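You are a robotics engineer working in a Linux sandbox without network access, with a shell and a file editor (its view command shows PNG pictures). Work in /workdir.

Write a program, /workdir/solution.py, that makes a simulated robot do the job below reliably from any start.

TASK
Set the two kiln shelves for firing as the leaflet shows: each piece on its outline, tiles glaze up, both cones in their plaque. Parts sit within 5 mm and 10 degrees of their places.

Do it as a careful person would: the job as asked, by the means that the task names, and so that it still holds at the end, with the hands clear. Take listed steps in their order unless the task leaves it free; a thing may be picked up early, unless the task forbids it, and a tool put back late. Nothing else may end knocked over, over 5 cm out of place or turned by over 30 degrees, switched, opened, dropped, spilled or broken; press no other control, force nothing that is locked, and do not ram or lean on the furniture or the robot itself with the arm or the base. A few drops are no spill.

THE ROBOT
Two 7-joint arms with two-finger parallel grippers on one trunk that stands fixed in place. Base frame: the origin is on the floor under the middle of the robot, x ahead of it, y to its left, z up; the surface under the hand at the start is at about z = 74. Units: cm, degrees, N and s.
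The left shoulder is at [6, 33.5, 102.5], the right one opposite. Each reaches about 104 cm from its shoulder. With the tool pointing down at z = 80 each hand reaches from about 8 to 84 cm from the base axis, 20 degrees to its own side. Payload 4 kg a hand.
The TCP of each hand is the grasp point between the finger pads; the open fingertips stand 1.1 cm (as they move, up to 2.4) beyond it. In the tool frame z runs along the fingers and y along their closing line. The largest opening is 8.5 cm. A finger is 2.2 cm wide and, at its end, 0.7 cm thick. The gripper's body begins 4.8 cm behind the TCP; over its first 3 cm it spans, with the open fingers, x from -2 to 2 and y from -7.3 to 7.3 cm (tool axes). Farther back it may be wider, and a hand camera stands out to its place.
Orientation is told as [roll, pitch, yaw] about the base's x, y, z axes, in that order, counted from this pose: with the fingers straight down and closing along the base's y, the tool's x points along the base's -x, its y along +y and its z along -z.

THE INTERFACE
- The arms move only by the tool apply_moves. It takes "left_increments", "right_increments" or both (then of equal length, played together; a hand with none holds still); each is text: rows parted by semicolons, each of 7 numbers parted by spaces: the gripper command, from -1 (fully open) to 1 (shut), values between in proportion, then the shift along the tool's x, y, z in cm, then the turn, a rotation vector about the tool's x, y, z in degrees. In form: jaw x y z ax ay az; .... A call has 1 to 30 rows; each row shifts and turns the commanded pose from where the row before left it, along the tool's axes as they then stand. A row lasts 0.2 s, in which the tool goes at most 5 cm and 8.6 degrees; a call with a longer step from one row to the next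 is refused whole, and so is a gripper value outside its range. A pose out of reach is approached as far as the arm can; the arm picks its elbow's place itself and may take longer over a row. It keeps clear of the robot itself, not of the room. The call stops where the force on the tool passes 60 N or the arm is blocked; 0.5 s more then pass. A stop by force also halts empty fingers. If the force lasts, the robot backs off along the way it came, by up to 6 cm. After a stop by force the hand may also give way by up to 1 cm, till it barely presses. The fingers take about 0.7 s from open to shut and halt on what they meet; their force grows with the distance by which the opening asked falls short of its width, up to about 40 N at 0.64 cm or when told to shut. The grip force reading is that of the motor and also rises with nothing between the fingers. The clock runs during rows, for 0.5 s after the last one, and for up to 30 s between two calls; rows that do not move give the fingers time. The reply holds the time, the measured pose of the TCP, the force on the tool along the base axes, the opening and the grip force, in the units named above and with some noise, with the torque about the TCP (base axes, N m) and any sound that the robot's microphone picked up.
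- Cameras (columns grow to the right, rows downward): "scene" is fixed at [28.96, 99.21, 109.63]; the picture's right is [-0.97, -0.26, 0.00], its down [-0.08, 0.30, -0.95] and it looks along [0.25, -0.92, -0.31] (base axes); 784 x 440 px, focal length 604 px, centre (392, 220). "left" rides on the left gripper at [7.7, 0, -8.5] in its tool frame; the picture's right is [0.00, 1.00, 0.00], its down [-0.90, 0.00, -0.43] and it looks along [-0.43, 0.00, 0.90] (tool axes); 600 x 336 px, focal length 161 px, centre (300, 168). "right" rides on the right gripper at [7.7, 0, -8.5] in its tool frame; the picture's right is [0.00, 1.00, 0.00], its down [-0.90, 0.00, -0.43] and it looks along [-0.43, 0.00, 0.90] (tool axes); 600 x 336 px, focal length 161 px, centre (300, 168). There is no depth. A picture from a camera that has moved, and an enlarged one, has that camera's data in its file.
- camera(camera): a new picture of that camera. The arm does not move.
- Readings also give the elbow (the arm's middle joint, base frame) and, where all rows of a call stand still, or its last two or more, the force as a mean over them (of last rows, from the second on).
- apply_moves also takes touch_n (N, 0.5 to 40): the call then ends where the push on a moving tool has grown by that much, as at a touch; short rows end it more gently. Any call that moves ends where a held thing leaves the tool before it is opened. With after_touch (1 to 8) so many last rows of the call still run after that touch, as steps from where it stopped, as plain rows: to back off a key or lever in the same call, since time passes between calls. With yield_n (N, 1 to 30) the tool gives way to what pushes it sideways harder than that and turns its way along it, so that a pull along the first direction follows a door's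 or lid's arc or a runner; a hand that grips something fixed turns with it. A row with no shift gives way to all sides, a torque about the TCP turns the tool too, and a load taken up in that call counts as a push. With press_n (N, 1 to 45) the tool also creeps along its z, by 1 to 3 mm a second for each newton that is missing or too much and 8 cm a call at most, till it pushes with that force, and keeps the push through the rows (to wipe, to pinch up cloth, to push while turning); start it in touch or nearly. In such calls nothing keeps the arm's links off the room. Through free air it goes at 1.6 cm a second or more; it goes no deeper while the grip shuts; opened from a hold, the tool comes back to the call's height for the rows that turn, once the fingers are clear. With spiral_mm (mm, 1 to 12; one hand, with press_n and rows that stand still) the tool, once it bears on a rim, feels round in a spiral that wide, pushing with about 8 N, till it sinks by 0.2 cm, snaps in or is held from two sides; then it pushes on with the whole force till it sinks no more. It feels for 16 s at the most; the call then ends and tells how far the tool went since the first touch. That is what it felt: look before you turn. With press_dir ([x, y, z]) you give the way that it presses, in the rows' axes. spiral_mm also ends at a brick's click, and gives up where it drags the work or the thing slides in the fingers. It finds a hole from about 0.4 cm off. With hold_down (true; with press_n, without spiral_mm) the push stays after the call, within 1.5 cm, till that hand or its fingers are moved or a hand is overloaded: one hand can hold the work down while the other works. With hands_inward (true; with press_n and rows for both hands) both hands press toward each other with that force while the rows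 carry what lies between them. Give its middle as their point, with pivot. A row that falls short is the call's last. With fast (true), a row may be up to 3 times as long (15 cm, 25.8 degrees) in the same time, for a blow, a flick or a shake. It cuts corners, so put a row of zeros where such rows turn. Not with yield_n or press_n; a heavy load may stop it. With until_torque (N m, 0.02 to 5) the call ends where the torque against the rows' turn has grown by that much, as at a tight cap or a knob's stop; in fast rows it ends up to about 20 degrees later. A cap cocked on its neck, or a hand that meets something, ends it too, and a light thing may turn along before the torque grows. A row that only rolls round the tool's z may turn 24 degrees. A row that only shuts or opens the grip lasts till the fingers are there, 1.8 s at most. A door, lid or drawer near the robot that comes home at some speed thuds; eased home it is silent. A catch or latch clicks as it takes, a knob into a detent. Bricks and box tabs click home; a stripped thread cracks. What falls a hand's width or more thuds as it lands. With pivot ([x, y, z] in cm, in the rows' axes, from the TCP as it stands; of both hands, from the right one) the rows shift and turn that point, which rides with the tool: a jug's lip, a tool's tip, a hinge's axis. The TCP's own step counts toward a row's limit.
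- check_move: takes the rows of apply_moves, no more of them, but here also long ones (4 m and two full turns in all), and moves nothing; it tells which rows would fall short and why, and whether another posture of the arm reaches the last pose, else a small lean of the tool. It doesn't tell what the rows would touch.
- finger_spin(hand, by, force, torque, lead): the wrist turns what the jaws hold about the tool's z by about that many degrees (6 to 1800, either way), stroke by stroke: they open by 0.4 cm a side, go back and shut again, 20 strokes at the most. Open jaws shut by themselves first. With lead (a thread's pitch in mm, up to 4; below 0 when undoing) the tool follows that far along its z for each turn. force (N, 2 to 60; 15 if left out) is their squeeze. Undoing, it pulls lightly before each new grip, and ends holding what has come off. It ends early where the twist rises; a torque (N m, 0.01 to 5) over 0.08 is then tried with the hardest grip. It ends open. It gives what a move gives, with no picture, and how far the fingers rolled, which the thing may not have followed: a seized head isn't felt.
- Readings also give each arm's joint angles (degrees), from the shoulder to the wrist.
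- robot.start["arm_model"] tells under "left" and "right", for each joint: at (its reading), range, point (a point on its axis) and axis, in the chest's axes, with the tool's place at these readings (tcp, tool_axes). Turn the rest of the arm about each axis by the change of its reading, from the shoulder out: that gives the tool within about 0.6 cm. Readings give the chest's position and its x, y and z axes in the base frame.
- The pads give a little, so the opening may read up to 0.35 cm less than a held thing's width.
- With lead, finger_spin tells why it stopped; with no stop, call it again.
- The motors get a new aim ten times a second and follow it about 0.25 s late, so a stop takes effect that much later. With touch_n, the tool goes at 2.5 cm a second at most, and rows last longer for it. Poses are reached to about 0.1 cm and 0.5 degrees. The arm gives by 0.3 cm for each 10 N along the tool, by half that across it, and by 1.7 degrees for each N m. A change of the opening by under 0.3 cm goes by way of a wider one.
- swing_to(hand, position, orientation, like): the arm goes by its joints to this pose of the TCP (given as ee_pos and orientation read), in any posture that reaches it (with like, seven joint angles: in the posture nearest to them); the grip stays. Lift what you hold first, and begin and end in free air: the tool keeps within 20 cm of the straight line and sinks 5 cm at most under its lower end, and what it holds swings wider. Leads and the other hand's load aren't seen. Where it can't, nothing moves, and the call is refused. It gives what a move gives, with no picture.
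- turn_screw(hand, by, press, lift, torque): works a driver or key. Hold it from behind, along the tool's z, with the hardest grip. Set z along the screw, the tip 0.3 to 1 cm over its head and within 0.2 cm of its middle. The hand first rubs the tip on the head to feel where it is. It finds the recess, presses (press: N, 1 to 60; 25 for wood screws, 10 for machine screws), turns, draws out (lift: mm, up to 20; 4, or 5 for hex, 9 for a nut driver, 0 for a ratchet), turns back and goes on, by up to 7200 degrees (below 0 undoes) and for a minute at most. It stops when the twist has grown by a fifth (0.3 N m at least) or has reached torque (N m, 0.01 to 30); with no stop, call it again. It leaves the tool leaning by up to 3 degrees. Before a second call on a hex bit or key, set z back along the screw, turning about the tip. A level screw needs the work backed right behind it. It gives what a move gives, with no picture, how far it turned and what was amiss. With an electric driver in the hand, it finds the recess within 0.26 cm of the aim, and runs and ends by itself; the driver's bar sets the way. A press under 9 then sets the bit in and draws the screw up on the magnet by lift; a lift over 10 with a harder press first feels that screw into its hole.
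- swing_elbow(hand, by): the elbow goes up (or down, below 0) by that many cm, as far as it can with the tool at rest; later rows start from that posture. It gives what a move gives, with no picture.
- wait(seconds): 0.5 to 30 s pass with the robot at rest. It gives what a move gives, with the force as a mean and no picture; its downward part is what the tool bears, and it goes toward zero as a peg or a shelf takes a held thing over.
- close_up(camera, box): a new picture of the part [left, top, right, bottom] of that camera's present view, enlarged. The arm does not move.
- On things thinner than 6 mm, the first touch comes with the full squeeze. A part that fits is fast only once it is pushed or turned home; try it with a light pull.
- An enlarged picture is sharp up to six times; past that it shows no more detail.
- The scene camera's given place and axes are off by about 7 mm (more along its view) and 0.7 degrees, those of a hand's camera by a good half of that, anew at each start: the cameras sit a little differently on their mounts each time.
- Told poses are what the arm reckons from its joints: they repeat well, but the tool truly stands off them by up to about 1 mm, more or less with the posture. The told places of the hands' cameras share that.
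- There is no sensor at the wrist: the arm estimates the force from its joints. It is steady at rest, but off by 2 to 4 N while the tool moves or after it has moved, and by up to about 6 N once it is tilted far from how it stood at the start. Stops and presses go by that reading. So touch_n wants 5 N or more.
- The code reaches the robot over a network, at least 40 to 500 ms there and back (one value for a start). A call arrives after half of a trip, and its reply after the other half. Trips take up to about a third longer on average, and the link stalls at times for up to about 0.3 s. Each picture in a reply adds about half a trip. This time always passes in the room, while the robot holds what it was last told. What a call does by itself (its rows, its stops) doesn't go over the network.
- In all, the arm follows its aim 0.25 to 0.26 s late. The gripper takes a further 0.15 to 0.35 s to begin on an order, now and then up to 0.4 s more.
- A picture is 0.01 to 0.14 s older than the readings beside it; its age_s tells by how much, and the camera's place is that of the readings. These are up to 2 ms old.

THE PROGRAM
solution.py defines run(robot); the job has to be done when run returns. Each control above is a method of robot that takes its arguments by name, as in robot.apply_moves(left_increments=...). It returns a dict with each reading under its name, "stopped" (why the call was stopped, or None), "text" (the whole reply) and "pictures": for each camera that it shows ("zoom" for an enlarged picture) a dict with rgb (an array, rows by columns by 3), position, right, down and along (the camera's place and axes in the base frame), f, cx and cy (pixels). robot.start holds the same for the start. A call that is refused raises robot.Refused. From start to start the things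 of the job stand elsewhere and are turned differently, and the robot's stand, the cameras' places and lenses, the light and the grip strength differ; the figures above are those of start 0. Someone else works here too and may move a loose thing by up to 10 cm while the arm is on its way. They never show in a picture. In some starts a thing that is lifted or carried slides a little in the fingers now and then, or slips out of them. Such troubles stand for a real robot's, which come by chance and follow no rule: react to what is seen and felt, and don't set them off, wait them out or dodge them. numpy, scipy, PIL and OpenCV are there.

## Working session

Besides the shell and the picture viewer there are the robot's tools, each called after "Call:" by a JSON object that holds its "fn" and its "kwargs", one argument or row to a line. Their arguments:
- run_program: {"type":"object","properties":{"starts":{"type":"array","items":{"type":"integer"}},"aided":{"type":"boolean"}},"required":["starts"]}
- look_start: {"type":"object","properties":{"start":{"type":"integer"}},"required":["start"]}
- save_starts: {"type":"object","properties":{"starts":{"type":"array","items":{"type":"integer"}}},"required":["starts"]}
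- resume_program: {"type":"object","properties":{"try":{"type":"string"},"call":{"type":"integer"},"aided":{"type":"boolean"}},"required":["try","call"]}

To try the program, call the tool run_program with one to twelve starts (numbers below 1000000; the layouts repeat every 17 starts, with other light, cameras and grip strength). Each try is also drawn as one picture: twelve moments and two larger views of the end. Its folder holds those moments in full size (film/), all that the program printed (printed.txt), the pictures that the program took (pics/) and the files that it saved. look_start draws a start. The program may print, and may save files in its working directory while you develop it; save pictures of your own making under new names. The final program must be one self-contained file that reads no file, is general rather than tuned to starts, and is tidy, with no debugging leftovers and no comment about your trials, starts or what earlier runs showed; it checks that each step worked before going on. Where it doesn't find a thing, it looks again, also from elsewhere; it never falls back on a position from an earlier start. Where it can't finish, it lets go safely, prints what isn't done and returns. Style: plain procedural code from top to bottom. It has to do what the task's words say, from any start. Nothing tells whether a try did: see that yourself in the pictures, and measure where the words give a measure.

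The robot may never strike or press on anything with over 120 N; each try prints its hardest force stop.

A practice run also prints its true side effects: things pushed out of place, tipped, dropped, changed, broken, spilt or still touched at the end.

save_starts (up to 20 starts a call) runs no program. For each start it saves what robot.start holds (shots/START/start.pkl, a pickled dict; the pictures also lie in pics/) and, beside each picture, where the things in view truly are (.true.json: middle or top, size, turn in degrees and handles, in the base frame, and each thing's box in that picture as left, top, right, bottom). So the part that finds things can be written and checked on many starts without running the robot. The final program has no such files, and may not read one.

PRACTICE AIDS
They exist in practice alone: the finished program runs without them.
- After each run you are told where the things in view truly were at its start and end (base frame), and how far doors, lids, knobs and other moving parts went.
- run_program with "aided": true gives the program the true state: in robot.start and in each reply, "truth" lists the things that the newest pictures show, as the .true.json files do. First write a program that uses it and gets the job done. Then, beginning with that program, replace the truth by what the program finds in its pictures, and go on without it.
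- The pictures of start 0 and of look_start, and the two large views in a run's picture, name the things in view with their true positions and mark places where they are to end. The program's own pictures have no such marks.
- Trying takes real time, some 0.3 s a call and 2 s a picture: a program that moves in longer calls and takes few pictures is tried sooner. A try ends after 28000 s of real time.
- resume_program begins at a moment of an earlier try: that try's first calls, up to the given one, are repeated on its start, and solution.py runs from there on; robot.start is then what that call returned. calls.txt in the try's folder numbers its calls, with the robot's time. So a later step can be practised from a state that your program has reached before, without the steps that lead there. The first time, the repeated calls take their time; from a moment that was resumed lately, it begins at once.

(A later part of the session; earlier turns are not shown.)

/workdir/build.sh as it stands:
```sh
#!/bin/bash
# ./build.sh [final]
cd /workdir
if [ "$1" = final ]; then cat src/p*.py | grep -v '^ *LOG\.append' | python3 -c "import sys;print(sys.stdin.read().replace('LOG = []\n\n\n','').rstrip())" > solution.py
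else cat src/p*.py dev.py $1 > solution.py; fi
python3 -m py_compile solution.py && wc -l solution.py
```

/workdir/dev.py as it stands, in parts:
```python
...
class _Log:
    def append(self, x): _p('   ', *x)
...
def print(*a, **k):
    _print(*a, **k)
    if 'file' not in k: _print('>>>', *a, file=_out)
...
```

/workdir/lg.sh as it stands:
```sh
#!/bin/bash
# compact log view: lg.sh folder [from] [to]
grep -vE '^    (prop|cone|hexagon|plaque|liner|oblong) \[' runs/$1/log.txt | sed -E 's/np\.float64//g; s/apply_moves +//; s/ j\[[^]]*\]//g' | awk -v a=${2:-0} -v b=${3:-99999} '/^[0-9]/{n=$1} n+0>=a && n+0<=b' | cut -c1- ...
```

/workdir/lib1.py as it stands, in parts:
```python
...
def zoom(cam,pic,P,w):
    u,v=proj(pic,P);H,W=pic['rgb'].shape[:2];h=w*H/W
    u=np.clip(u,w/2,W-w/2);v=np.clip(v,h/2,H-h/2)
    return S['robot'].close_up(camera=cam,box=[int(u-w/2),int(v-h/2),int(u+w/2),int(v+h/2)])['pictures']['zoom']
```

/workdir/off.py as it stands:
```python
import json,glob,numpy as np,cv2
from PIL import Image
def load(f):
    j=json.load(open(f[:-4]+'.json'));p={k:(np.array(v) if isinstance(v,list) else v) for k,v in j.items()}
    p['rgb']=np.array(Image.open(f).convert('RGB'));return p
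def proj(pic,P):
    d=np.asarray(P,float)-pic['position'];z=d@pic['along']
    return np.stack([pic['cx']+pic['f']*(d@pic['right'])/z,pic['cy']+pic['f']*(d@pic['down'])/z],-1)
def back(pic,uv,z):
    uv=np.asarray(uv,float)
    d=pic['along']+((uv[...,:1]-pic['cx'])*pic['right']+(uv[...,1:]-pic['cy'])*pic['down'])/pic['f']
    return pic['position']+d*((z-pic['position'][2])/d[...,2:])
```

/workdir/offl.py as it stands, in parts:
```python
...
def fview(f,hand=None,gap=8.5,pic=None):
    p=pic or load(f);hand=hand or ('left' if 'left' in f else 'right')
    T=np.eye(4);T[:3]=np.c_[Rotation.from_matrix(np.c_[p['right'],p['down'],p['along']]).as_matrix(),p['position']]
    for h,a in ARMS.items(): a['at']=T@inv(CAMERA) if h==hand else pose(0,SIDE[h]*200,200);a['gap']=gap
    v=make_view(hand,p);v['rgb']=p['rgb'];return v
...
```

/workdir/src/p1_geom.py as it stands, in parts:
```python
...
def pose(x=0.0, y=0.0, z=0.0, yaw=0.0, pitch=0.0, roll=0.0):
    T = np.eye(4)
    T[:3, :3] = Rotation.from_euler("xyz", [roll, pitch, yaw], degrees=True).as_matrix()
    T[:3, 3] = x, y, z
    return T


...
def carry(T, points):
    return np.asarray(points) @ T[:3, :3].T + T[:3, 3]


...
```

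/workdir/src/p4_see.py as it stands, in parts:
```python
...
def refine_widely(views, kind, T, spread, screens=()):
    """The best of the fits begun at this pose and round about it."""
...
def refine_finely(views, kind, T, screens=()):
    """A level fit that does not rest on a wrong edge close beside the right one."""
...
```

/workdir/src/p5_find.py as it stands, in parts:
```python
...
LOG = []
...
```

View /workdir/my/end054.png

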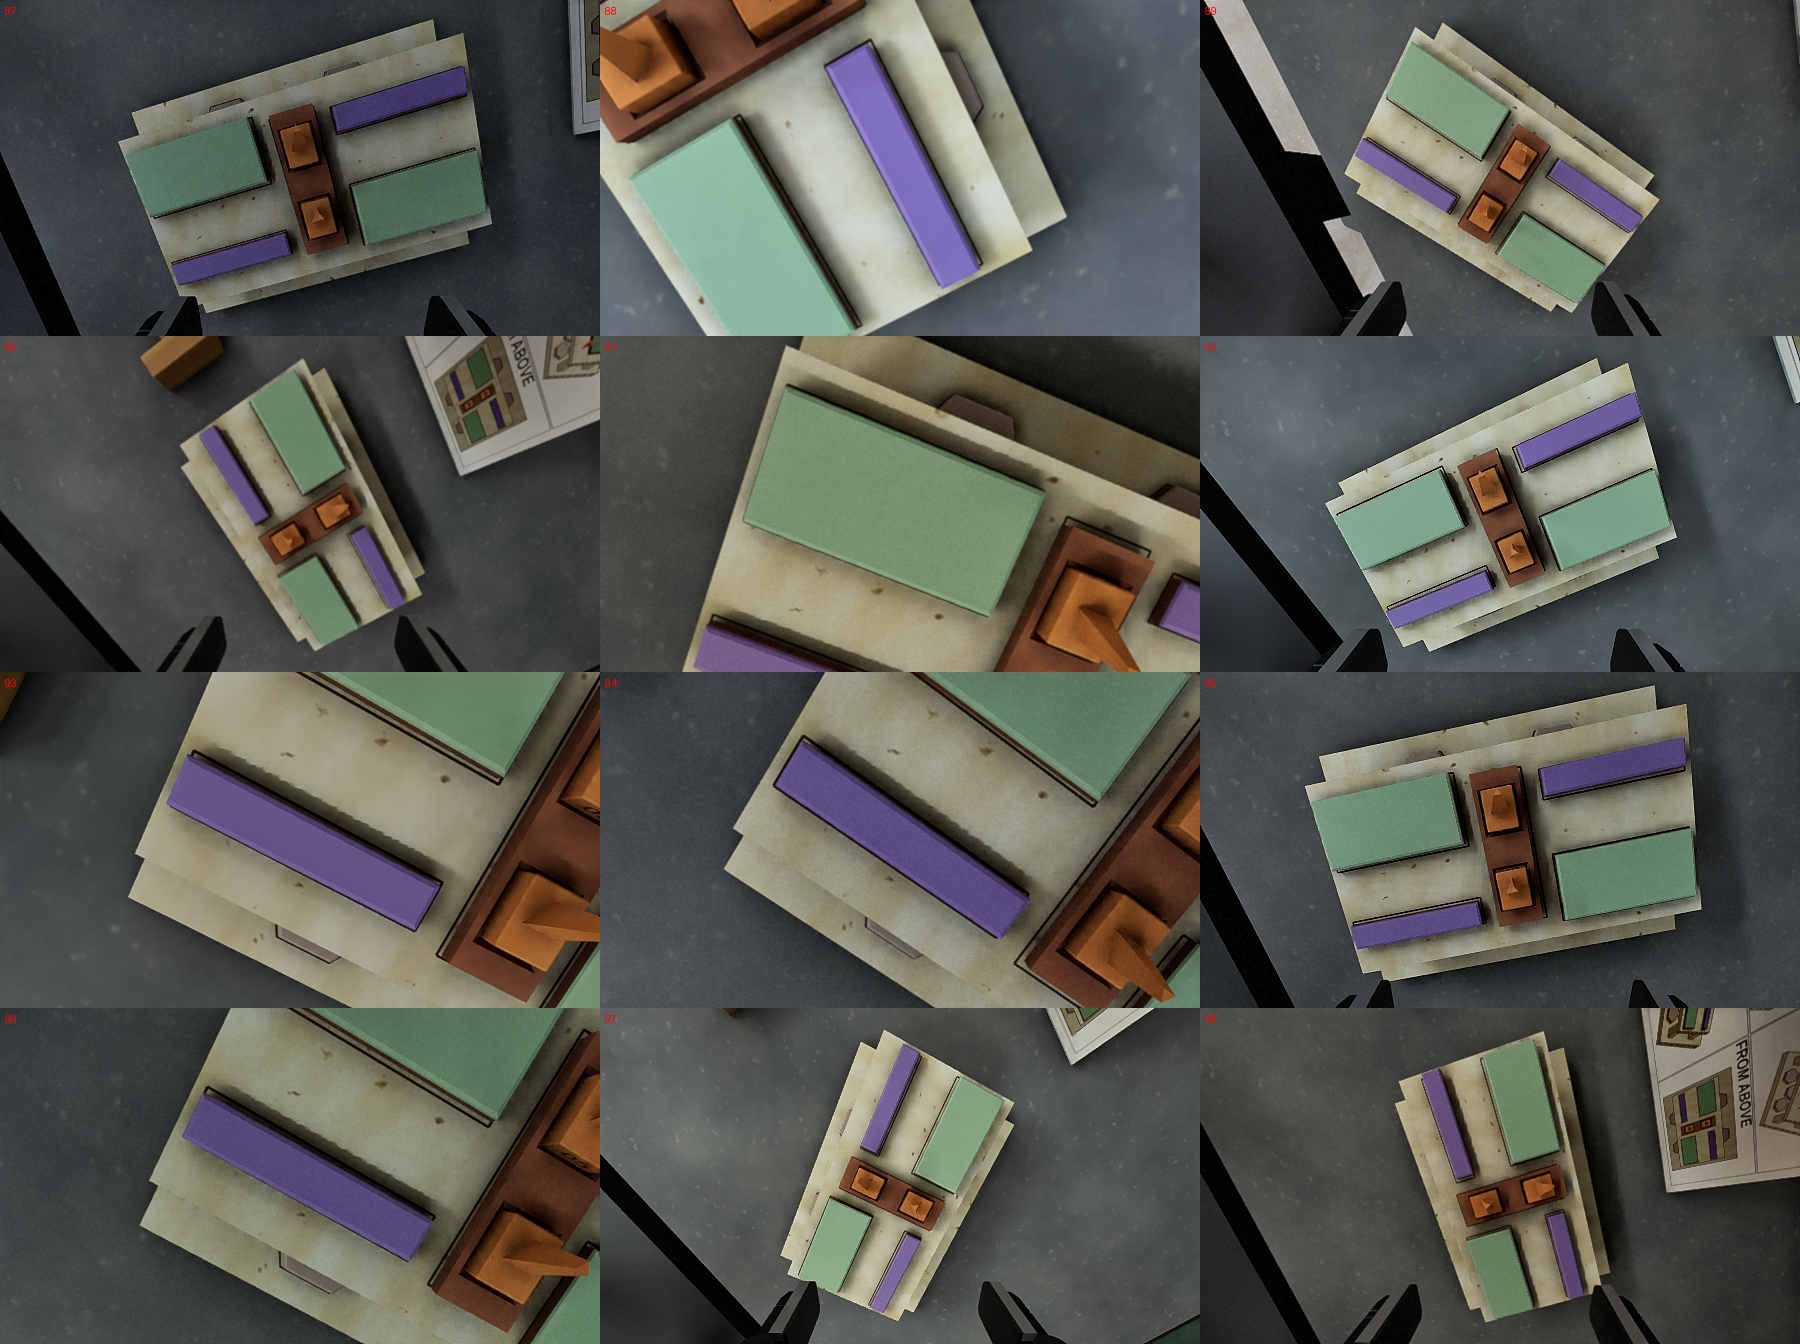

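```bash
cd /workdir && python3 - <<'E'
import glob,re,numpy as np
from PIL import Image,ImageDraw
num=lambda q:int(re.findall(r'\d+',q.split('/')[-1])[0])
fs=sorted(glob.glob('runs/054_start91/pics/*zoom.png'),key=num)
print([num(f) for f in fs[-32:]])
ims=[]
for f in fs[-30:]:
    im=Image.open(f).convert('RGB').resize((360,202));ImageDraw.Draw(im).text((5,5),str(num(f)),fill=(255,0,0));ims.append(np.array(im))
Image.fromarray(np.vstack([np.hstack(ims[i:i+5]) for i in range(0,30,5)])).save('my/z91.png')
E
```

```text
[261, 264, 268, 271, 306, 310, 318, 322, 326, 334, 337, 342, 350, 354, 359, 367, 371, 376, 384, 389, 393, 400, 404, 409, 416, 420, 425, 432, 435, 438, 441, 444]
```

View /workdir/my/z91.png

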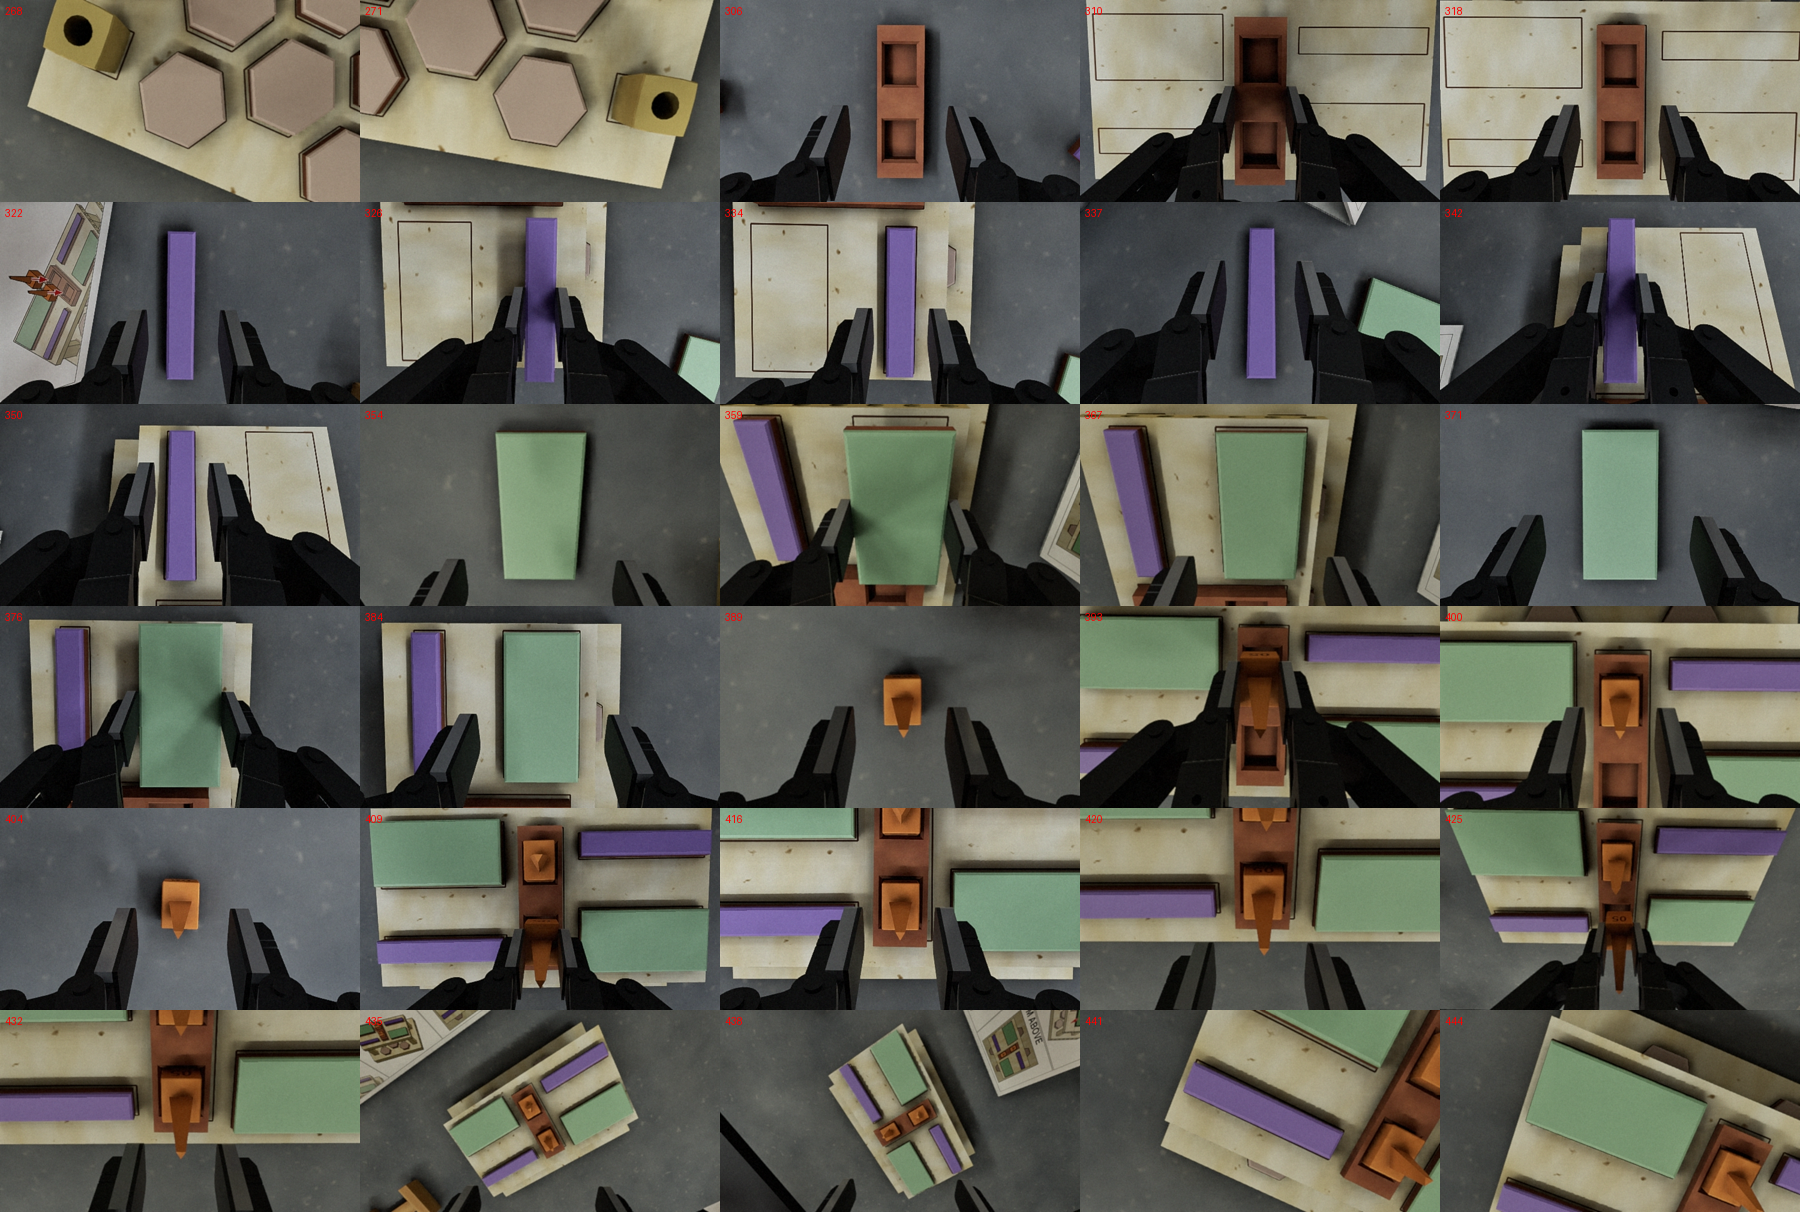

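```bash
cd /workdir && ./build.sh
```

```text
2164 solution.py
```

Call:
{"fn": "run_program", "kwargs": {
  "starts": [91,95],
  "aided": true
}}

```text
start 91: the program ran to its end; ended at 863 s after 431 calls; force stops 0; side effects: none; picture: runs/055_start91/film.png
truly, at the start (base frame, cm): bottom shelf middle [58.3, -20.0, 75.1], turned -90.0 degrees; upper shelf middle [56.0, 19.8, 78.2], turned -87.0 degrees; small hexagon middle [39.0, -26.3, 74.5], turned -37.0 degrees; small hexagon middle [64.9, -41.0, 74.5], turned -105.0 degrees; small hexagon middle [39.6, -36.7, 74.5], turned 49.0 degrees; small hexagon middle [53.9, -55.1, 74.5], turned -46.0 degrees; small hexagon middle [39.0, -47.2, 74.5], turned -124.0 degrees; small hexagon middle [79.8, -46.0, 74.5], turned 93.0 degrees; small hexagon middle [88.4, -33.8, 74.5], turned -172.0 degrees; small hexagon middle [74.7, -27.1, 74.5], turned 55.0 degrees; shelf prop middle [70.0, -51.4, 76.5], turned -179.0 degrees; shelf prop middle [74.4, -5.6, 76.5], turned 64.0 degrees; shelf prop middle [54.0, 1.3, 76.5], turned 175.0 degrees; shelf prop middle [71.8, 0.4, 76.5], turned -91.0 degrees; small oblong middle [72.0, 21.1, 74.5], turned 8.0 degrees; short liner middle [74.2, 8.7, 74.5], turned -80.0 degrees
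truly, at the end (base frame, cm): bottom shelf middle [58.3, -20.0, 75.1], turned -90.0 degrees; upper shelf middle [58.3, -20.0, 82.0], turned -90.0 degrees; small hexagon middle [51.6, -14.1, 76.7], turned -150.0 degrees; small hexagon middle [51.6, -25.8, 76.7], turned 150.0 degrees; shelf prop middle [52.9, -31.8, 78.7], turned 0.0 degrees; shelf prop middle [64.0, -31.8, 78.7], turned 90.0 degrees; small oblong middle [54.8, -28.2, 83.3], turned -90.0 degrees; short liner middle [54.1, -11.6, 83.3], turned -90.0 degrees; witness cone middle [55.5, -19.8, 86.4], turned 89.0 degrees; small oblong middle [62.0, -11.7, 83.3], turned 90.0 degrees; short liner middle [62.6, -28.2, 83.3], turned 90.0 degrees; witness cone middle [61.1, -19.9, 86.4], turned 89.0 degrees; cone plaque middle [58.3, -19.9, 83.4], turned -91.0 degrees; insulator bead middle [50.8, -85.0, 75.0], turned -93.0 degrees; insulator bead middle [57.8, -88.0, 75.0], turned -88.0 degrees
The prop slipped out of the fingers; looking for it.
Both shelves are set.

start 95: the program ran to its end; ended at 767 s after 367 calls; force stops 0; side effects: none; picture: runs/055_start95/film.png
truly, at the start (base frame, cm): bottom shelf middle [48.0, -12.4, 75.1], turned 172.0 degrees; upper shelf middle [60.0, 28.9, 78.2], turned -91.0 degrees; small hexagon middle [75.2, -30.4, 74.5], turned 87.0 degrees; small hexagon middle [39.2, -43.1, 74.5], turned -122.0 degrees; small hexagon middle [58.9, -37.3, 74.5], turned -70.0 degrees; small hexagon middle [40.0, -32.6, 74.5], turned 126.0 degrees; small hexagon middle [83.3, -39.0, 74.5], turned 70.0 degrees; small hexagon middle [63.6, -50.5, 74.5], turned -128.0 degrees; small hexagon middle [48.1, -41.5, 74.5], turned -95.0 degrees; small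 hexagon middle [72.3, -7.3, 74.5], turned -102.0 degrees; shelf prop middle [81.9, -21.3, 76.5], turned -77.0 degrees; shelf prop middle [68.3, -22.2, 76.5], turned -39.0 degrees; shelf prop middle [49.0, 10.8, 76.5], turned 8.0 degrees; shelf prop middle [75.6, 29.9, 76.5], turned -90.0 degrees; small oblong middle [68.8, 12.8, 74.5], turned -113.0 degrees; short liner middle [76.3, 20.5, 74.5], turned -87.0 degrees
truly, at the end (base frame, cm): bottom shelf middle [48.0, -12.4, 75.1], turned 172.0 degrees; upper shelf middle [48.3, -12.4, 82.0], turned -8.0 degrees; small hexagon middle [52.9, -19.9, 76.7], turned -8.0 degrees; small hexagon middle [41.4, -18.3, 76.7], turned -68.0 degrees; small hexagon middle [47.6, -15.8, 76.7], turned -7.0 degrees; small hexagon middle [42.3, -11.6, 76.7], turned 112.0 degrees; small hexagon middle [54.6, -6.7, 76.7], turned 112.0 degrees; small hexagon middle [53.8, -13.2, 76.7], turned -128.0 degrees; small hexagon middle [43.3, -5.0, 76.7], turned -8.0 degrees; shelf prop middle [59.0, -19.6, 78.7], turned -8.0 degrees; shelf prop middle [35.6, -16.4, 78.7], turned -8.0 degrees; small oblong middle [40.4, -7.6, 83.3], turned 172.0 degrees; short liner middle [57.1, -9.3, 83.3], turned -7.0 degrees; witness cone middle [47.8, -15.1, 86.4], turned -8.0 degrees; small oblong middle [55.9, -16.9, 83.3], turned 172.0 degrees; short liner middle [39.4, -15.4, 83.3], turned 173.0 degrees
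Both shelves are set.
```

```bash
cd /workdir && cp final_054.py solution.py; for s in 91 95; do echo == $s; ./lg.sh 055_start$s 255 500 150 | grep -E "plaque|cone|upper shelf|lowered" | grep -v "plan " | cut -c1-120 | head -70; done
```

```text
== 91
    lowered to [ 0.08 -0.02  0.07]
THINGS bottom shelf [ 58.3 -20.   73.9] 90; leaflet [79.9 -5.  74. ] 0; upper shelf [55.9 20.  77.4] 92; wall [79.9 -5. 
    measure cone [54.91 41.7  73.95] [0.14 1.72 0.9 ]
    measure plaque [69.08 36.44 73.95] [0.31 0.14 0.8 ]
    measure plaque [68.96 36.48 73.95] [0.12 0.28 0.7 ]
    measure plaque [68.95 36.48 73.95] [0.02 0.23 0.93]
    in hand plaque [ 0.09  0.03 -0.    0.    0.05 -0.04] 0.92 1.77
    measure upper shelf [ 58.28 -19.82  81.23] [0.13 0.59 0.96]
    lowered to [ 0.03 -0.02  0.06]
    measure plaque [ 58.23 -19.7   82.73] [0.12 0.08 0.67]
    measure plaque [ 58.21 -19.69  82.73] [0.02 0.31 0.91]
    measure upper shelf [ 58.27 -19.81  81.23] [0.01 0.04 1.  ]
    seat plaque 0 [0.14 0.43]
    measure upper shelf [ 58.24 -19.88  81.23] [0.07 0.06 0.96]
    lowered to [-0.02  0.03  0.11]
    measure upper shelf [ 58.26 -19.87  81.23] [0.02 0.02 0.97]
    measure upper shelf [ 58.45 -19.84  81.23] [0.19 0.02 0.97]
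    lowered to [ 0.01 -0.06  0.02]
    measure upper shelf [ 58.47 -19.83  81.23] [0.02 0.13 1.  ]
    measure upper shelf [ 58.4  -20.01  81.23] [0.19 0.68 0.91]
    lowered to [0.02 0.01 0.  ]
    measure upper shelf [ 58.39 -19.99  81.23] [0.02 0.11 0.93]
    measure upper shelf [ 58.4  -19.92  81.23] [0.08 0.73 0.96]
    lowered to [ 0.05 -0.04  0.08]
    measure upper shelf [ 58.41 -19.98  81.23] [0.06 0.08 0.84]
    cone turns [(0.99), (0.29), (0.54), (0.42)]
    measure cone [43.81 30.43 73.95] [0.   0.02 1.  ]
    in hand cone [ 0.12 -0.03  0.02 -0.08  0.03 -0.06] 0.93 1.57
    measure plaque [ 58.31 -19.88  82.73] [0.05 0.51 0.96]
    lowered to [ 0.05 -0.08  0.17]
    measure cone [ 61.19 -19.94  83.25] [0.1  0.32 0.91]
    cone turns [(1.0), (0.54), (0.54), (0.52)]
    measure cone [ 61.18 -19.94  83.25] [0.   0.   0.99]
    measure plaque [ 58.36 -19.86  82.73] [0.05 0.45 0.62]
    seat cone 0 [0.09 0.43]
    cone turns [(0.98), (0.43), (0.6), (0.38)]
    measure cone [54.86 41.65 73.95] [0.   0.01 0.98]
    in hand cone [ 0.18  0.03  0.01 -0.    0.01 -0.02] 0.95 1.71
    measure plaque [ 58.26 -19.77  82.73] [0.13 0.8  0.99]
    lowered to [-0.01 -0.01  0.09]
    measure cone [ 55.4  -19.6   83.25] [0.16 0.77 0.91]
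    cone turns [(1.0), (0.45), (0.57), (0.59)]
    measure cone [ 55.4  -19.6   83.25] [0. 0. 1.]
    measure plaque [ 58.26 -19.82  82.73] [0.05 1.6  0.7 ]
    seat cone 1 [0.12 1.08]
    inspect plaque 0 0.67 False [0.14 0.73]
    inspect cone 0 0.93 False [0.05 0.52]
    inspect cone 1 0.97 False [0.06 0.4 ]
    measure upper shelf [ 58.39 -19.96  81.23] [0.02 0.07 0.87]
THINGS bottom shelf [ 58.3 -20.   73.9] 90; leaflet [79.9 -5.  74. ] 0; upper shelf [ 58.4 -20.   81.2] 90 s0; wall [79.
THINGS bottom shelf [ 58.3 -20.   73.9] 90; leaflet [79.9 -5.  74. ] 0; upper shelf [ 58.4 -20.   81.2] 90 s0; wall [79.
== 95
    measure plaque [47.75 56.39 73.94] [0.04 0.25 0.74]
    measure plaque [47.76 56.4  73.94] [0.01 0.03 0.89]
    in hand plaque [ 0.18  0.06 -0.03 -0.   -0.02  0.13] 0.9 1.74
    measure upper shelf [ 48.14 -12.35  81.22] [0.04 0.04 1.  ]
    lowered to [0.02 0.03 0.06]
    measure plaque [ 48.06 -12.25  82.72] [0.13 0.04 0.75]
    measure plaque [ 48.05 -12.29  82.72] [0.04 0.03 0.92]
    measure upper shelf [ 48.13 -12.36  81.22] [0.01 0.05 1.  ]
    seat plaque 0 [0.11 0.07]
    measure cone [71.33 25.3  73.94] [0.08 0.06 0.93]
    measure upper shelf [ 48.16 -12.39  81.22] [0.04 0.04 0.91]
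    lowered to [-0.03 -0.    0.12]
    measure upper shelf [ 48.15 -12.34  81.22] [0.05 0.02 0.97]
    measure upper shelf [ 48.19 -12.36  81.22] [0.04 0.08 0.96]
    lowered to [ 0.06 -0.03 -0.05]
    measure upper shelf [ 48.21 -12.36  81.22] [0.02 0.05 0.9 ]
    measure upper shelf [ 48.16 -12.3   81.22] [0.08 0.01 0.79]
    lowered to [-0.01 -0.03  0.02]
    measure upper shelf [ 48.14 -12.33  81.22] [0.04 0.01 0.96]
    measure upper shelf [ 48.17 -12.36  81.22] [0.05 0.07 0.82]
    lowered to [-0.09  0.02  0.05]
    measure upper shelf [ 48.19 -12.36  81.22] [0.02 0.12 0.79]
    measure cone [39.82 20.95 73.94] [0.04 0.38 1.  ]
    cone turns [(1.0), (0.26), (0.81), (0.31)]
    measure cone [39.82 20.95 73.94] [0.   0.01 1.  ]
    in hand cone [ 0.21  0.07  0.01 -0.04  0.    0.02] 0.92 1.73
    measure plaque [ 48.07 -12.26  82.72] [0.05 0.07 0.9 ]
    lowered to [-0.05  0.01  0.04]
    measure cone [ 47.55 -15.07  83.24] [0.15 0.08 0.93]
    cone turns [(0.91), (0.38), (0.67), (0.42)]
    measure cone [ 47.56 -15.07  83.24] [0.   0.04 0.92]
    measure plaque [ 48.03 -12.24  82.72] [0.05 0.18 0.78]
    seat cone 0 [0.1  0.22]
    measure cone [71.33 25.23 73.94] [0.07 0.94 0.94]
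    cone turns [(0.99), (0.28), (0.79), (0.24)]
    measure cone [71.34 25.24 73.94] [0.   0.   0.99]
    in hand cone [-0.04  0.07  0.   -0.    0.03 -0.03] 0.9 1.71
    measure plaque [ 48.05 -12.3   82.72] [0.06 0.04 0.9 ]
    lowered to [ 0.03 -0.01 -0.05]
    measure cone [48.35 -9.48 83.24] [0.08 0.16 0.84]
    cone turns [(0.95), (0.47), (0.75), (0.38)]
    measure cone [48.36 -9.45 83.24] [0.   0.02 0.95]
    measure plaque [ 48.03 -12.27  82.72] [0.03 0.11 0.8 ]
    seat cone 1 [0.07 0.19]
    inspect plaque 0 0.82 False [0.14 0.27]
    inspect cone 0 0.91 False [0.07 0.32]
    inspect cone 1 0.88 False [0.08 0.11]
THINGS bottom shelf [ 48.  -12.4  73.9] 172; leaflet [79.9  5.  74. ] 0; upper shelf [ 48.4 -12.3  81.2] 172 s0; wall [7
THINGS bottom shelf [ 48.  -12.4  73.9] 172; leaflet [79.9  5.  74. ] 0; upper shelf [ 48.4 -12.3  81.2] 172 s0; wall [7
```

```bash
cd /workdir && cat > t39.py <<'E'
from offl import *
d='runs/054_start91/pics/'
U0=pose(58.3,-20.1,81.28,90)
for n in (318,393,400,409,416,420,425,432,435,438,444):
    w=sorted(glob.glob(d+'%03d_*.png'%(n-1))+glob.glob(d+'%03d_[lr]*.png'%(n+1)))
    p=load(d+'%03d_zoom.png'%n)
    v=fview('x',hand='left',gap=3,pic=p)
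    U,su=refine_widely([v],'upper shelf',U0,(1,1,.5,1,1,3))
    Q,sq=refine_finely([v],'plaque',U@pose(z=1.5,yaw=90))
    print(n,[x.split('/')[-1] for x in w],'shelf',U[:3,3].round(2),round(su,2),'plaque rel (base axes)',(Q[:3,3]-carry(U,np.array([0,0,1.5])))[:2].round(2),round(sq,2))
E
python3 t39.py; sed -n 345,396p runs/054_start91/calls.txt | tr '\n' ';' | cut -c1-1800
```

```text
345 688.0 s apply_moves;346 688.4 s close_up;347 690.0 s apply_moves;348 692.0 s apply_moves;349 693.5 s apply_moves;350 695.5 s apply_moves;351 697.0 s apply_moves;352 697.5 s camera;353 698.5 s close_up;354 702.6 s apply_moves;355 707.9 s apply_moves;356 708.4 s camera;357 709.1 s close_up;358 713.5 s apply_moves;359 715.6 s apply_moves;360 721.4 s apply_moves;361 721.8 s close_up;362 724.1 s apply_moves;363 726.1 s apply_moves;364 727.6 s apply_moves;365 729.4 s apply_moves;366 730.9 s apply_moves;367 731.4 s camera;368 732.1 s close_up;369 738.0 s apply_moves;370 742.1 s apply_moves;371 742.5 s camera;372 743.4 s close_up;373 747.8 s apply_moves;374 750.0 s apply_moves;375 751.9 s apply_moves;376 752.4 s close_up;377 754.0 s apply_moves;378 756.0 s apply_moves;379 757.5 s apply_moves;380 759.4 s apply_moves;381 761.0 s apply_moves;382 761.4 s camera;383 762.2 s close_up;384 765.6 s apply_moves;385 766.0 s camera;386 766.8 s close_up;387 771.4 s apply_moves;388 771.8 s camera;389 772.6 s close_up;390 777.6 s apply_moves;391 778.1 s camera;392 778.8 s close_up;393 781.3 s apply_moves;394 781.8 s camera;395 782.5 s close_up;396 787.0 s apply_moves;Traceback (most recent call last):
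  File "/workdir/t39.py", line 7, in <module>
    v=fview('x',hand='left',gap=3,pic=p)
  File "/workdir/offl.py", line 9, in fview
    for h,a in ARMS.items(): a['at']=T@inv(CAMERA) if h==hand else pose(0,SIDE[h]*200,200);a['gap']=gap
                                           ^^^^^^
NameError: name 'CAMERA' is not defined
```

```bash
cd /workdir && sed -i 's/^U0=/CAMERA=np.eye(4);CAMERA[:3]=np.c_[[0,1,0],[-.9,0,-.43],[-.43,0,.9],[7.7,0,-8.5]]\nU0=/' t39.py && python3 t39.py
```

```text
Traceback (most recent call last):
  File "/workdir/t39.py", line 8, in <module>
    v=fview('x',hand='left',gap=3,pic=p)
  File "/workdir/offl.py", line 9, in fview
    for h,a in ARMS.items(): a['at']=T@inv(CAMERA) if h==hand else pose(0,SIDE[h]*200,200);a['gap']=gap
                                           ^^^^^^
NameError: name 'CAMERA' is not defined
```

```bash
cd /workdir && sed -i 's/^U0=/import offl;offl.CAMERA=CAMERA\nU0=/' t39.py && python3 t39.py
```

```text
318 ['317_left.png'] shelf [ 58.34 -19.85  81.38] 0.97 plaque rel (base axes) [-0.06  0.09] 0.94
393 [] shelf [ 58.08 -20.03  80.87] 0.51 plaque rel (base axes) [-0.07  0.07] 0.52
400 ['399_right.png'] shelf [ 58.11 -18.9   81.58] 0.79 plaque rel (base axes) [-0.14 -0.07] 0.38
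409 [] shelf [ 58.36 -19.89  81.43] 0.59 plaque rel (base axes) [-0.14  0.08] 0.71
416 ['415_left.png'] shelf [ 58.13 -19.81  82.65] 0.69 plaque rel (base axes) [0.23 0.05] 0.73
420 ['419_right.png'] shelf [ 58.09 -20.24  81.31] 0.67 plaque rel (base axes) [-0.17  0.22] 0.8
425 [] shelf [ 58.14 -20.25  81.49] 0.5 plaque rel (base axes) [-0.01  0.06] 0.58
432 ['431_right.png'] shelf [ 58.08 -20.23  81.3 ] 0.68 plaque rel (base axes) [-0.25  0.23] 0.78
435 ['434_right.png'] shelf [ 58.06 -20.17  81.47] 0.67 plaque rel (base axes) [-0.22  0.25] 0.72
438 ['437_right.png'] shelf [ 58.42 -20.28  81.47] 0.66 plaque rel (base axes) [-0.23  0.2 ] 0.62
444 ['443_right.png'] shelf [ 58.14 -20.23  81.41] 0.87 plaque rel (base axes) [-0.23  0.19] 0.81
```

```bash
cd /workdir && cp final_054.py solution.py && md5sum solution.py && grep -c "LOG" solution.py
```

```text
af6e41825d890fa7ffcdbe715464ecc9  solution.py
0
```

Call:
{"fn": "run_program", "kwargs": {
  "starts": [99,100,101,102,103]
}}

```text
start 99: the program ran to its end; ended at 652 s after 386 calls; force stops 0; side effects: none; picture: runs/056_start99/film.png
truly, at the start (base frame, cm): bottom shelf middle [57.3, -16.6, 75.1], turned -91.0 degrees; upper shelf middle [58.8, 23.8, 78.2], turned -87.0 degrees; small hexagon middle [38.7, -22.7, 74.5], turned -68.0 degrees; small hexagon middle [32.6, -33.3, 74.5], turned 57.0 degrees; small hexagon middle [88.1, -30.8, 74.5], turned 95.0 degrees; small hexagon middle [45.7, -42.8, 74.5], turned -9.0 degrees; small hexagon middle [52.8, -54.9, 74.5], turned -173.0 degrees; small hexagon middle [78.6, -46.7, 74.5], turned -74.0 degrees; small hexagon middle [75.2, -29.2, 74.5], turned -108.0 degrees; small hexagon middle [56.6, -36.8, 74.5], turned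 -13.0 degrees; shelf prop middle [67.5, -43.8, 76.5], turned 4.0 degrees; shelf prop middle [39.6, -6.7, 76.5], turned 15.0 degrees; shelf prop middle [75.3, -19.7, 76.5], turned -3.0 degrees; shelf prop middle [72.7, -5.3, 76.5], turned 134.0 degrees; small oblong middle [64.5, 5.6, 74.5], turned -96.0 degrees; short liner middle [72.7, 18.6, 74.5], turned -97.0 degrees
truly, at the end (base frame, cm): bottom shelf middle [57.3, -16.6, 75.1], turned -91.0 degrees; upper shelf middle [57.2, -16.6, 82.0], turned -91.0 degrees; small hexagon middle [57.4, -10.8, 76.7], turned 29.0 degrees; small hexagon middle [50.4, -22.2, 76.7], turned 89.0 degrees; small hexagon middle [63.8, -22.5, 76.7], turned 89.0 degrees; small hexagon middle [57.1, -22.3, 76.7], turned -31.0 degrees; small hexagon middle [64.1, -10.9, 76.7], turned -32.0 degrees; small hexagon middle [50.7, -10.6, 76.7], turned -151.0 degrees; small hexagon middle [54.0, -16.4, 76.7], turned -31.0 degrees; shelf prop middle [51.6, -28.3, 78.7], turned -1.0 degrees; shelf prop middle [51.9, -4.6, 78.7], turned -2.0 degrees; shelf prop middle [62.7, -28.6, 78.7], turned -1.0 degrees; small oblong middle [61.0, -8.3, 83.3], turned -91.0 degrees; short liner middle [61.4, -24.9, 83.3], turned -91.0 degrees; witness cone middle [59.9, -16.7, 86.4], turned 89.0 degrees; small oblong middle [53.7, -24.8, 83.3], turned 89.0 degrees
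Both shelves are set.

start 100: the program ran to its end; ended at 858 s after 486 calls; force stops 0; side effects: none; picture: runs/056_start100/film.png
truly, at the start (base frame, cm): bottom shelf middle [58.3, -25.0, 75.1], turned -90.0 degrees; upper shelf middle [51.7, 13.5, 78.2], turned -75.0 degrees; small hexagon middle [36.7, -26.5, 74.5], turned -44.0 degrees; small hexagon middle [59.9, -54.9, 74.5], turned -75.0 degrees; small hexagon middle [60.4, -46.2, 74.5], turned -73.0 degrees; small hexagon middle [44.4, -64.3, 74.5], turned 164.0 degrees; small hexagon middle [36.2, -40.8, 74.5], turned 57.0 degrees; small hexagon middle [50.4, -48.4, 74.5], turned -166.0 degrees; small hexagon middle [73.6, -42.0, 74.5], turned -86.0 degrees; small hexagon middle [89.4, -43.0, 74.5], turned -61.0 degrees; shelf prop middle [35.5, -13.2, 76.5], turned -108.0 degrees; shelf prop middle [60.1, -5.6, 76.5], turned -125.0 degrees; shelf prop middle [73.3, -10.2, 76.5], turned -109.0 degrees; shelf prop middle [73.2, 28.5, 76.5], turned 54.0 degrees; small oblong middle [68.7, 3.4, 74.5], turned 31.0 degrees; short liner middle [70.5, 15.8, 74.5], turned -136.0 degrees
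truly, at the end (base frame, cm): bottom shelf middle [58.3, -25.0, 75.1], turned -90.0 degrees; upper shelf middle [58.3, -25.0, 82.0], turned -90.0 degrees; small hexagon middle [51.7, -19.3, 76.7], turned -90.0 degrees; small hexagon middle [51.7, -30.8, 76.7], turned 90.0 degrees; small hexagon middle [65.1, -19.2, 76.7], turned -30.0 degrees; small hexagon middle [65.0, -30.8, 76.7], turned 30.0 degrees; shelf prop middle [52.7, -36.8, 78.7], turned -90.0 degrees; shelf prop middle [63.9, -36.7, 78.7], turned -90.0 degrees; small oblong middle [62.0, -16.8, 83.3], turned 90.0 degrees; short liner middle [54.0, -16.7, 83.3], turned 90.0 degrees; witness cone middle [55.5, -25.1, 86.4], turned -91.0 degrees; small oblong middle [54.6, -33.2, 83.3], turned 89.0 degrees; short liner middle [62.3, -33.4, 83.3], turned 90.0 degrees; witness cone middle [61.0, -25.1, 86.4], turned -90.0 degrees; cone plaque middle [58.2, -25.0, 83.4], turned -90.0 degrees; insulator bead middle [50.8, -90.0, 75.0], turned -93.0 degrees
The hexagon slipped out of the fingers; looking for it.
Both shelves are set.

start 101: the program ran to its end; ended at 640 s after 375 calls; force stops 0; side effects: none; picture: runs/056_start101/film.png
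truly, at the start (base frame, cm): bottom shelf middle [46.7, -21.0, 75.1], turned 131.0 degrees; upper shelf middle [53.9, 9.1, 78.2], turned -88.0 degrees; small hexagon middle [51.0, -47.2, 74.5], turned -77.0 degrees; small hexagon middle [39.6, -50.9, 74.5], turned 28.0 degrees; small hexagon middle [69.6, -45.6, 74.5], turned -54.0 degrees; small hexagon middle [47.1, -59.6, 74.5], turned -94.0 degrees; small hexagon middle [58.1, -58.6, 74.5], turned -115.0 degrees; small hexagon middle [70.9, -55.4, 74.5], turned -88.0 degrees; small hexagon middle [74.8, -35.9, 74.5], turned -57.0 degrees; small hexagon middle [82.0, -48.5, 74.5], turned 38.0 degrees; shelf prop middle [85.8, -39.9, 76.5], turned -17.0 degrees; shelf prop middle [74.6, -8.7, 76.5], turned 21.0 degrees; shelf prop middle [73.9, -20.6, 76.5], turned -147.0 degrees; shelf prop middle [67.7, 5.0, 76.5], turned 149.0 degrees; small oblong middle [30.2, 20.5, 74.5], turned 1.0 degrees; short liner middle [77.5, 21.3, 74.5], turned -155.0 degrees
truly, at the end (base frame, cm): bottom shelf middle [46.7, -21.0, 75.1], turned 131.0 degrees; upper shelf middle [46.9, -21.1, 82.0], turned -49.0 degrees; small hexagon middle [44.3, -23.2, 76.7], turned -49.0 degrees; small hexagon middle [37.9, -21.0, 76.7], turned -49.0 degrees; small hexagon middle [45.4, -29.7, 76.7], turned 11.0 degrees; small hexagon middle [48.0, -12.3, 76.7], turned 10.0 degrees; small hexagon middle [55.6, -21.0, 76.7], turned 71.0 degrees; shelf prop middle [58.8, -26.3, 78.7], turned -49.0 degrees; shelf prop middle [50.2, -33.6, 78.7], turned -49.0 degrees; shelf prop middle [34.8, -15.7, 78.7], turned 131.0 degrees; small oblong middle [49.6, -29.8, 83.3], turned -49.0 degrees; short liner middle [38.1, -17.5, 83.3], turned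 131.0 degrees; witness cone middle [48.9, -19.2, 86.4], turned -50.0 degrees; small oblong middle [44.1, -12.4, 83.3], turned -49.0 degrees; short liner middle [55.6, -24.8, 83.3], turned -50.0 degrees; witness cone middle [44.7, -22.8, 86.4], turned -49.0 degrees
Both shelves are set.

start 102: the program ran to its end; ended at 662 s after 405 calls; force stops 0; side effects: none; picture: runs/056_start102/film.png
truly, at the start (base frame, cm): bottom shelf middle [58.0, -14.5, 75.1], turned -89.0 degrees; upper shelf middle [49.9, 23.0, 78.2], turned -67.0 degrees; small hexagon middle [40.5, -23.6, 74.5], turned -2.0 degrees; small hexagon middle [69.3, -55.6, 74.5], turned 91.0 degrees; small hexagon middle [75.9, -27.3, 74.5], turned -124.0 degrees; small hexagon middle [45.8, -35.8, 74.5], turned -137.0 degrees; small hexagon middle [44.0, -45.9, 74.5], turned 149.0 degrees; small hexagon middle [60.3, -41.5, 74.5], turned 56.0 degrees; small hexagon middle [70.8, -46.4, 74.5], turned 178.0 degrees; small hexagon middle [87.4, -44.4, 74.5], turned 101.0 degrees; shelf prop middle [68.7, -37.6, 76.5], turned 119.0 degrees; shelf prop middle [75.1, -0.7, 76.5], turned -137.0 degrees; shelf prop middle [74.5, -17.0, 76.5], turned -29.0 degrees; shelf prop middle [70.5, 6.8, 76.5], turned -159.0 degrees; small oblong middle [75.1, 46.4, 74.5], turned 95.0 degrees; short liner middle [80.7, 36.8, 74.5], turned -92.0 degrees
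truly, at the end (base frame, cm): bottom shelf middle [58.0, -14.5, 75.1], turned -89.0 degrees; upper shelf middle [58.0, -14.5, 82.0], turned -89.0 degrees; small hexagon middle [51.4, -20.4, 76.7], turned 151.0 degrees; small hexagon middle [64.7, -8.7, 76.7], turned -89.0 degrees; small hexagon middle [58.1, -20.2, 76.7], turned -89.0 degrees; small hexagon middle [51.2, -8.7, 76.7], turned 151.0 degrees; small hexagon middle [64.8, -20.3, 76.7], turned 91.0 degrees; shelf prop middle [52.6, -26.4, 78.7], turned -180.0 degrees; shelf prop middle [63.7, -26.4, 78.7], turned -179.0 degrees; small oblong middle [54.5, -22.8, 83.3], turned -89.0 degrees; short liner middle [62.4, -22.7, 83.3], turned -89.0 degrees; witness cone middle [60.8, -14.4, 86.4], turned -90.0 degrees; small oblong middle [61.5, -6.2, 83.3], turned -89.0 degrees; short liner middle [53.7, -6.2, 83.3], turned 91.0 degrees; witness cone middle [55.2, -14.5, 86.4], turned -90.0 degrees; cone plaque middle [58.0, -14.5, 83.4], turned 91.0 degrees
Both shelves are set.

start 103: the program ran to its end; ended at 650 s after 412 calls; force stops 0; side effects: none; picture: runs/056_start103/film.png
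truly, at the start (base frame, cm): bottom shelf middle [53.7, -11.0, 75.1], turned 54.0 degrees; upper shelf middle [51.6, 22.1, 78.2], turned -65.0 degrees; small hexagon middle [51.1, -41.9, 74.5], turned -78.0 degrees; small hexagon middle [58.9, -36.4, 74.5], turned -81.0 degrees; small hexagon middle [67.9, -38.6, 74.5], turned -104.0 degrees; small hexagon middle [35.1, -36.1, 74.5], turned -1.0 degrees; small hexagon middle [44.6, -51.1, 74.5], turned 122.0 degrees; small hexagon middle [62.2, -48.8, 74.5], turned 27.0 degrees; small hexagon middle [82.8, -44.7, 74.5], turned -85.0 degrees; small hexagon middle [79.1, -34.8, 74.5], turned 43.0 degrees; shelf prop middle [76.0, -8.5, 76.5], turned 1.0 degrees; shelf prop middle [85.3, -26.7, 76.5], turned 66.0 degrees; shelf prop middle [69.7, 14.4, 76.5], turned -109.0 degrees; shelf prop middle [70.9, 22.6, 76.5], turned 120.0 degrees; small oblong middle [71.7, 29.7, 74.5], turned 173.0 degrees; short liner middle [74.8, 14.0, 74.5], turned -82.0 degrees
truly, at the end (base frame, cm): bottom shelf middle [53.7, -11.0, 75.1], turned 54.0 degrees; upper shelf middle [53.9, -11.1, 82.0], turned -127.0 degrees; small hexagon middle [51.0, -9.0, 76.7], turned -7.0 degrees; small hexagon middle [56.5, -13.0, 76.7], turned -127.0 degrees; small hexagon middle [44.9, -11.8, 76.7], turned -7.0 degrees; small hexagon middle [51.8, -2.4, 76.7], turned -127.0 degrees; small hexagon middle [55.8, -19.9, 76.7], turned -126.0 degrees; small hexagon middle [62.6, -10.3, 76.7], turned 53.0 degrees; shelf prop middle [42.3, -17.3, 78.7], turned -37.0 degrees; shelf prop middle [51.3, -24.0, 78.7], turned 143.0 degrees; shelf prop middle [56.1, 1.8, 78.7], turned 53.0 degrees; small oblong middle [61.7, -6.7, 83.3], turned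 53.0 degrees; short liner middle [52.3, -20.2, 83.3], turned -127.0 degrees; witness cone middle [56.2, -12.6, 86.4], turned 52.0 degrees; small oblong middle [46.1, -15.4, 83.3], turned 52.0 degrees; short liner middle [55.5, -1.9, 83.3], turned -127.0 degrees
Both shelves are set.
```

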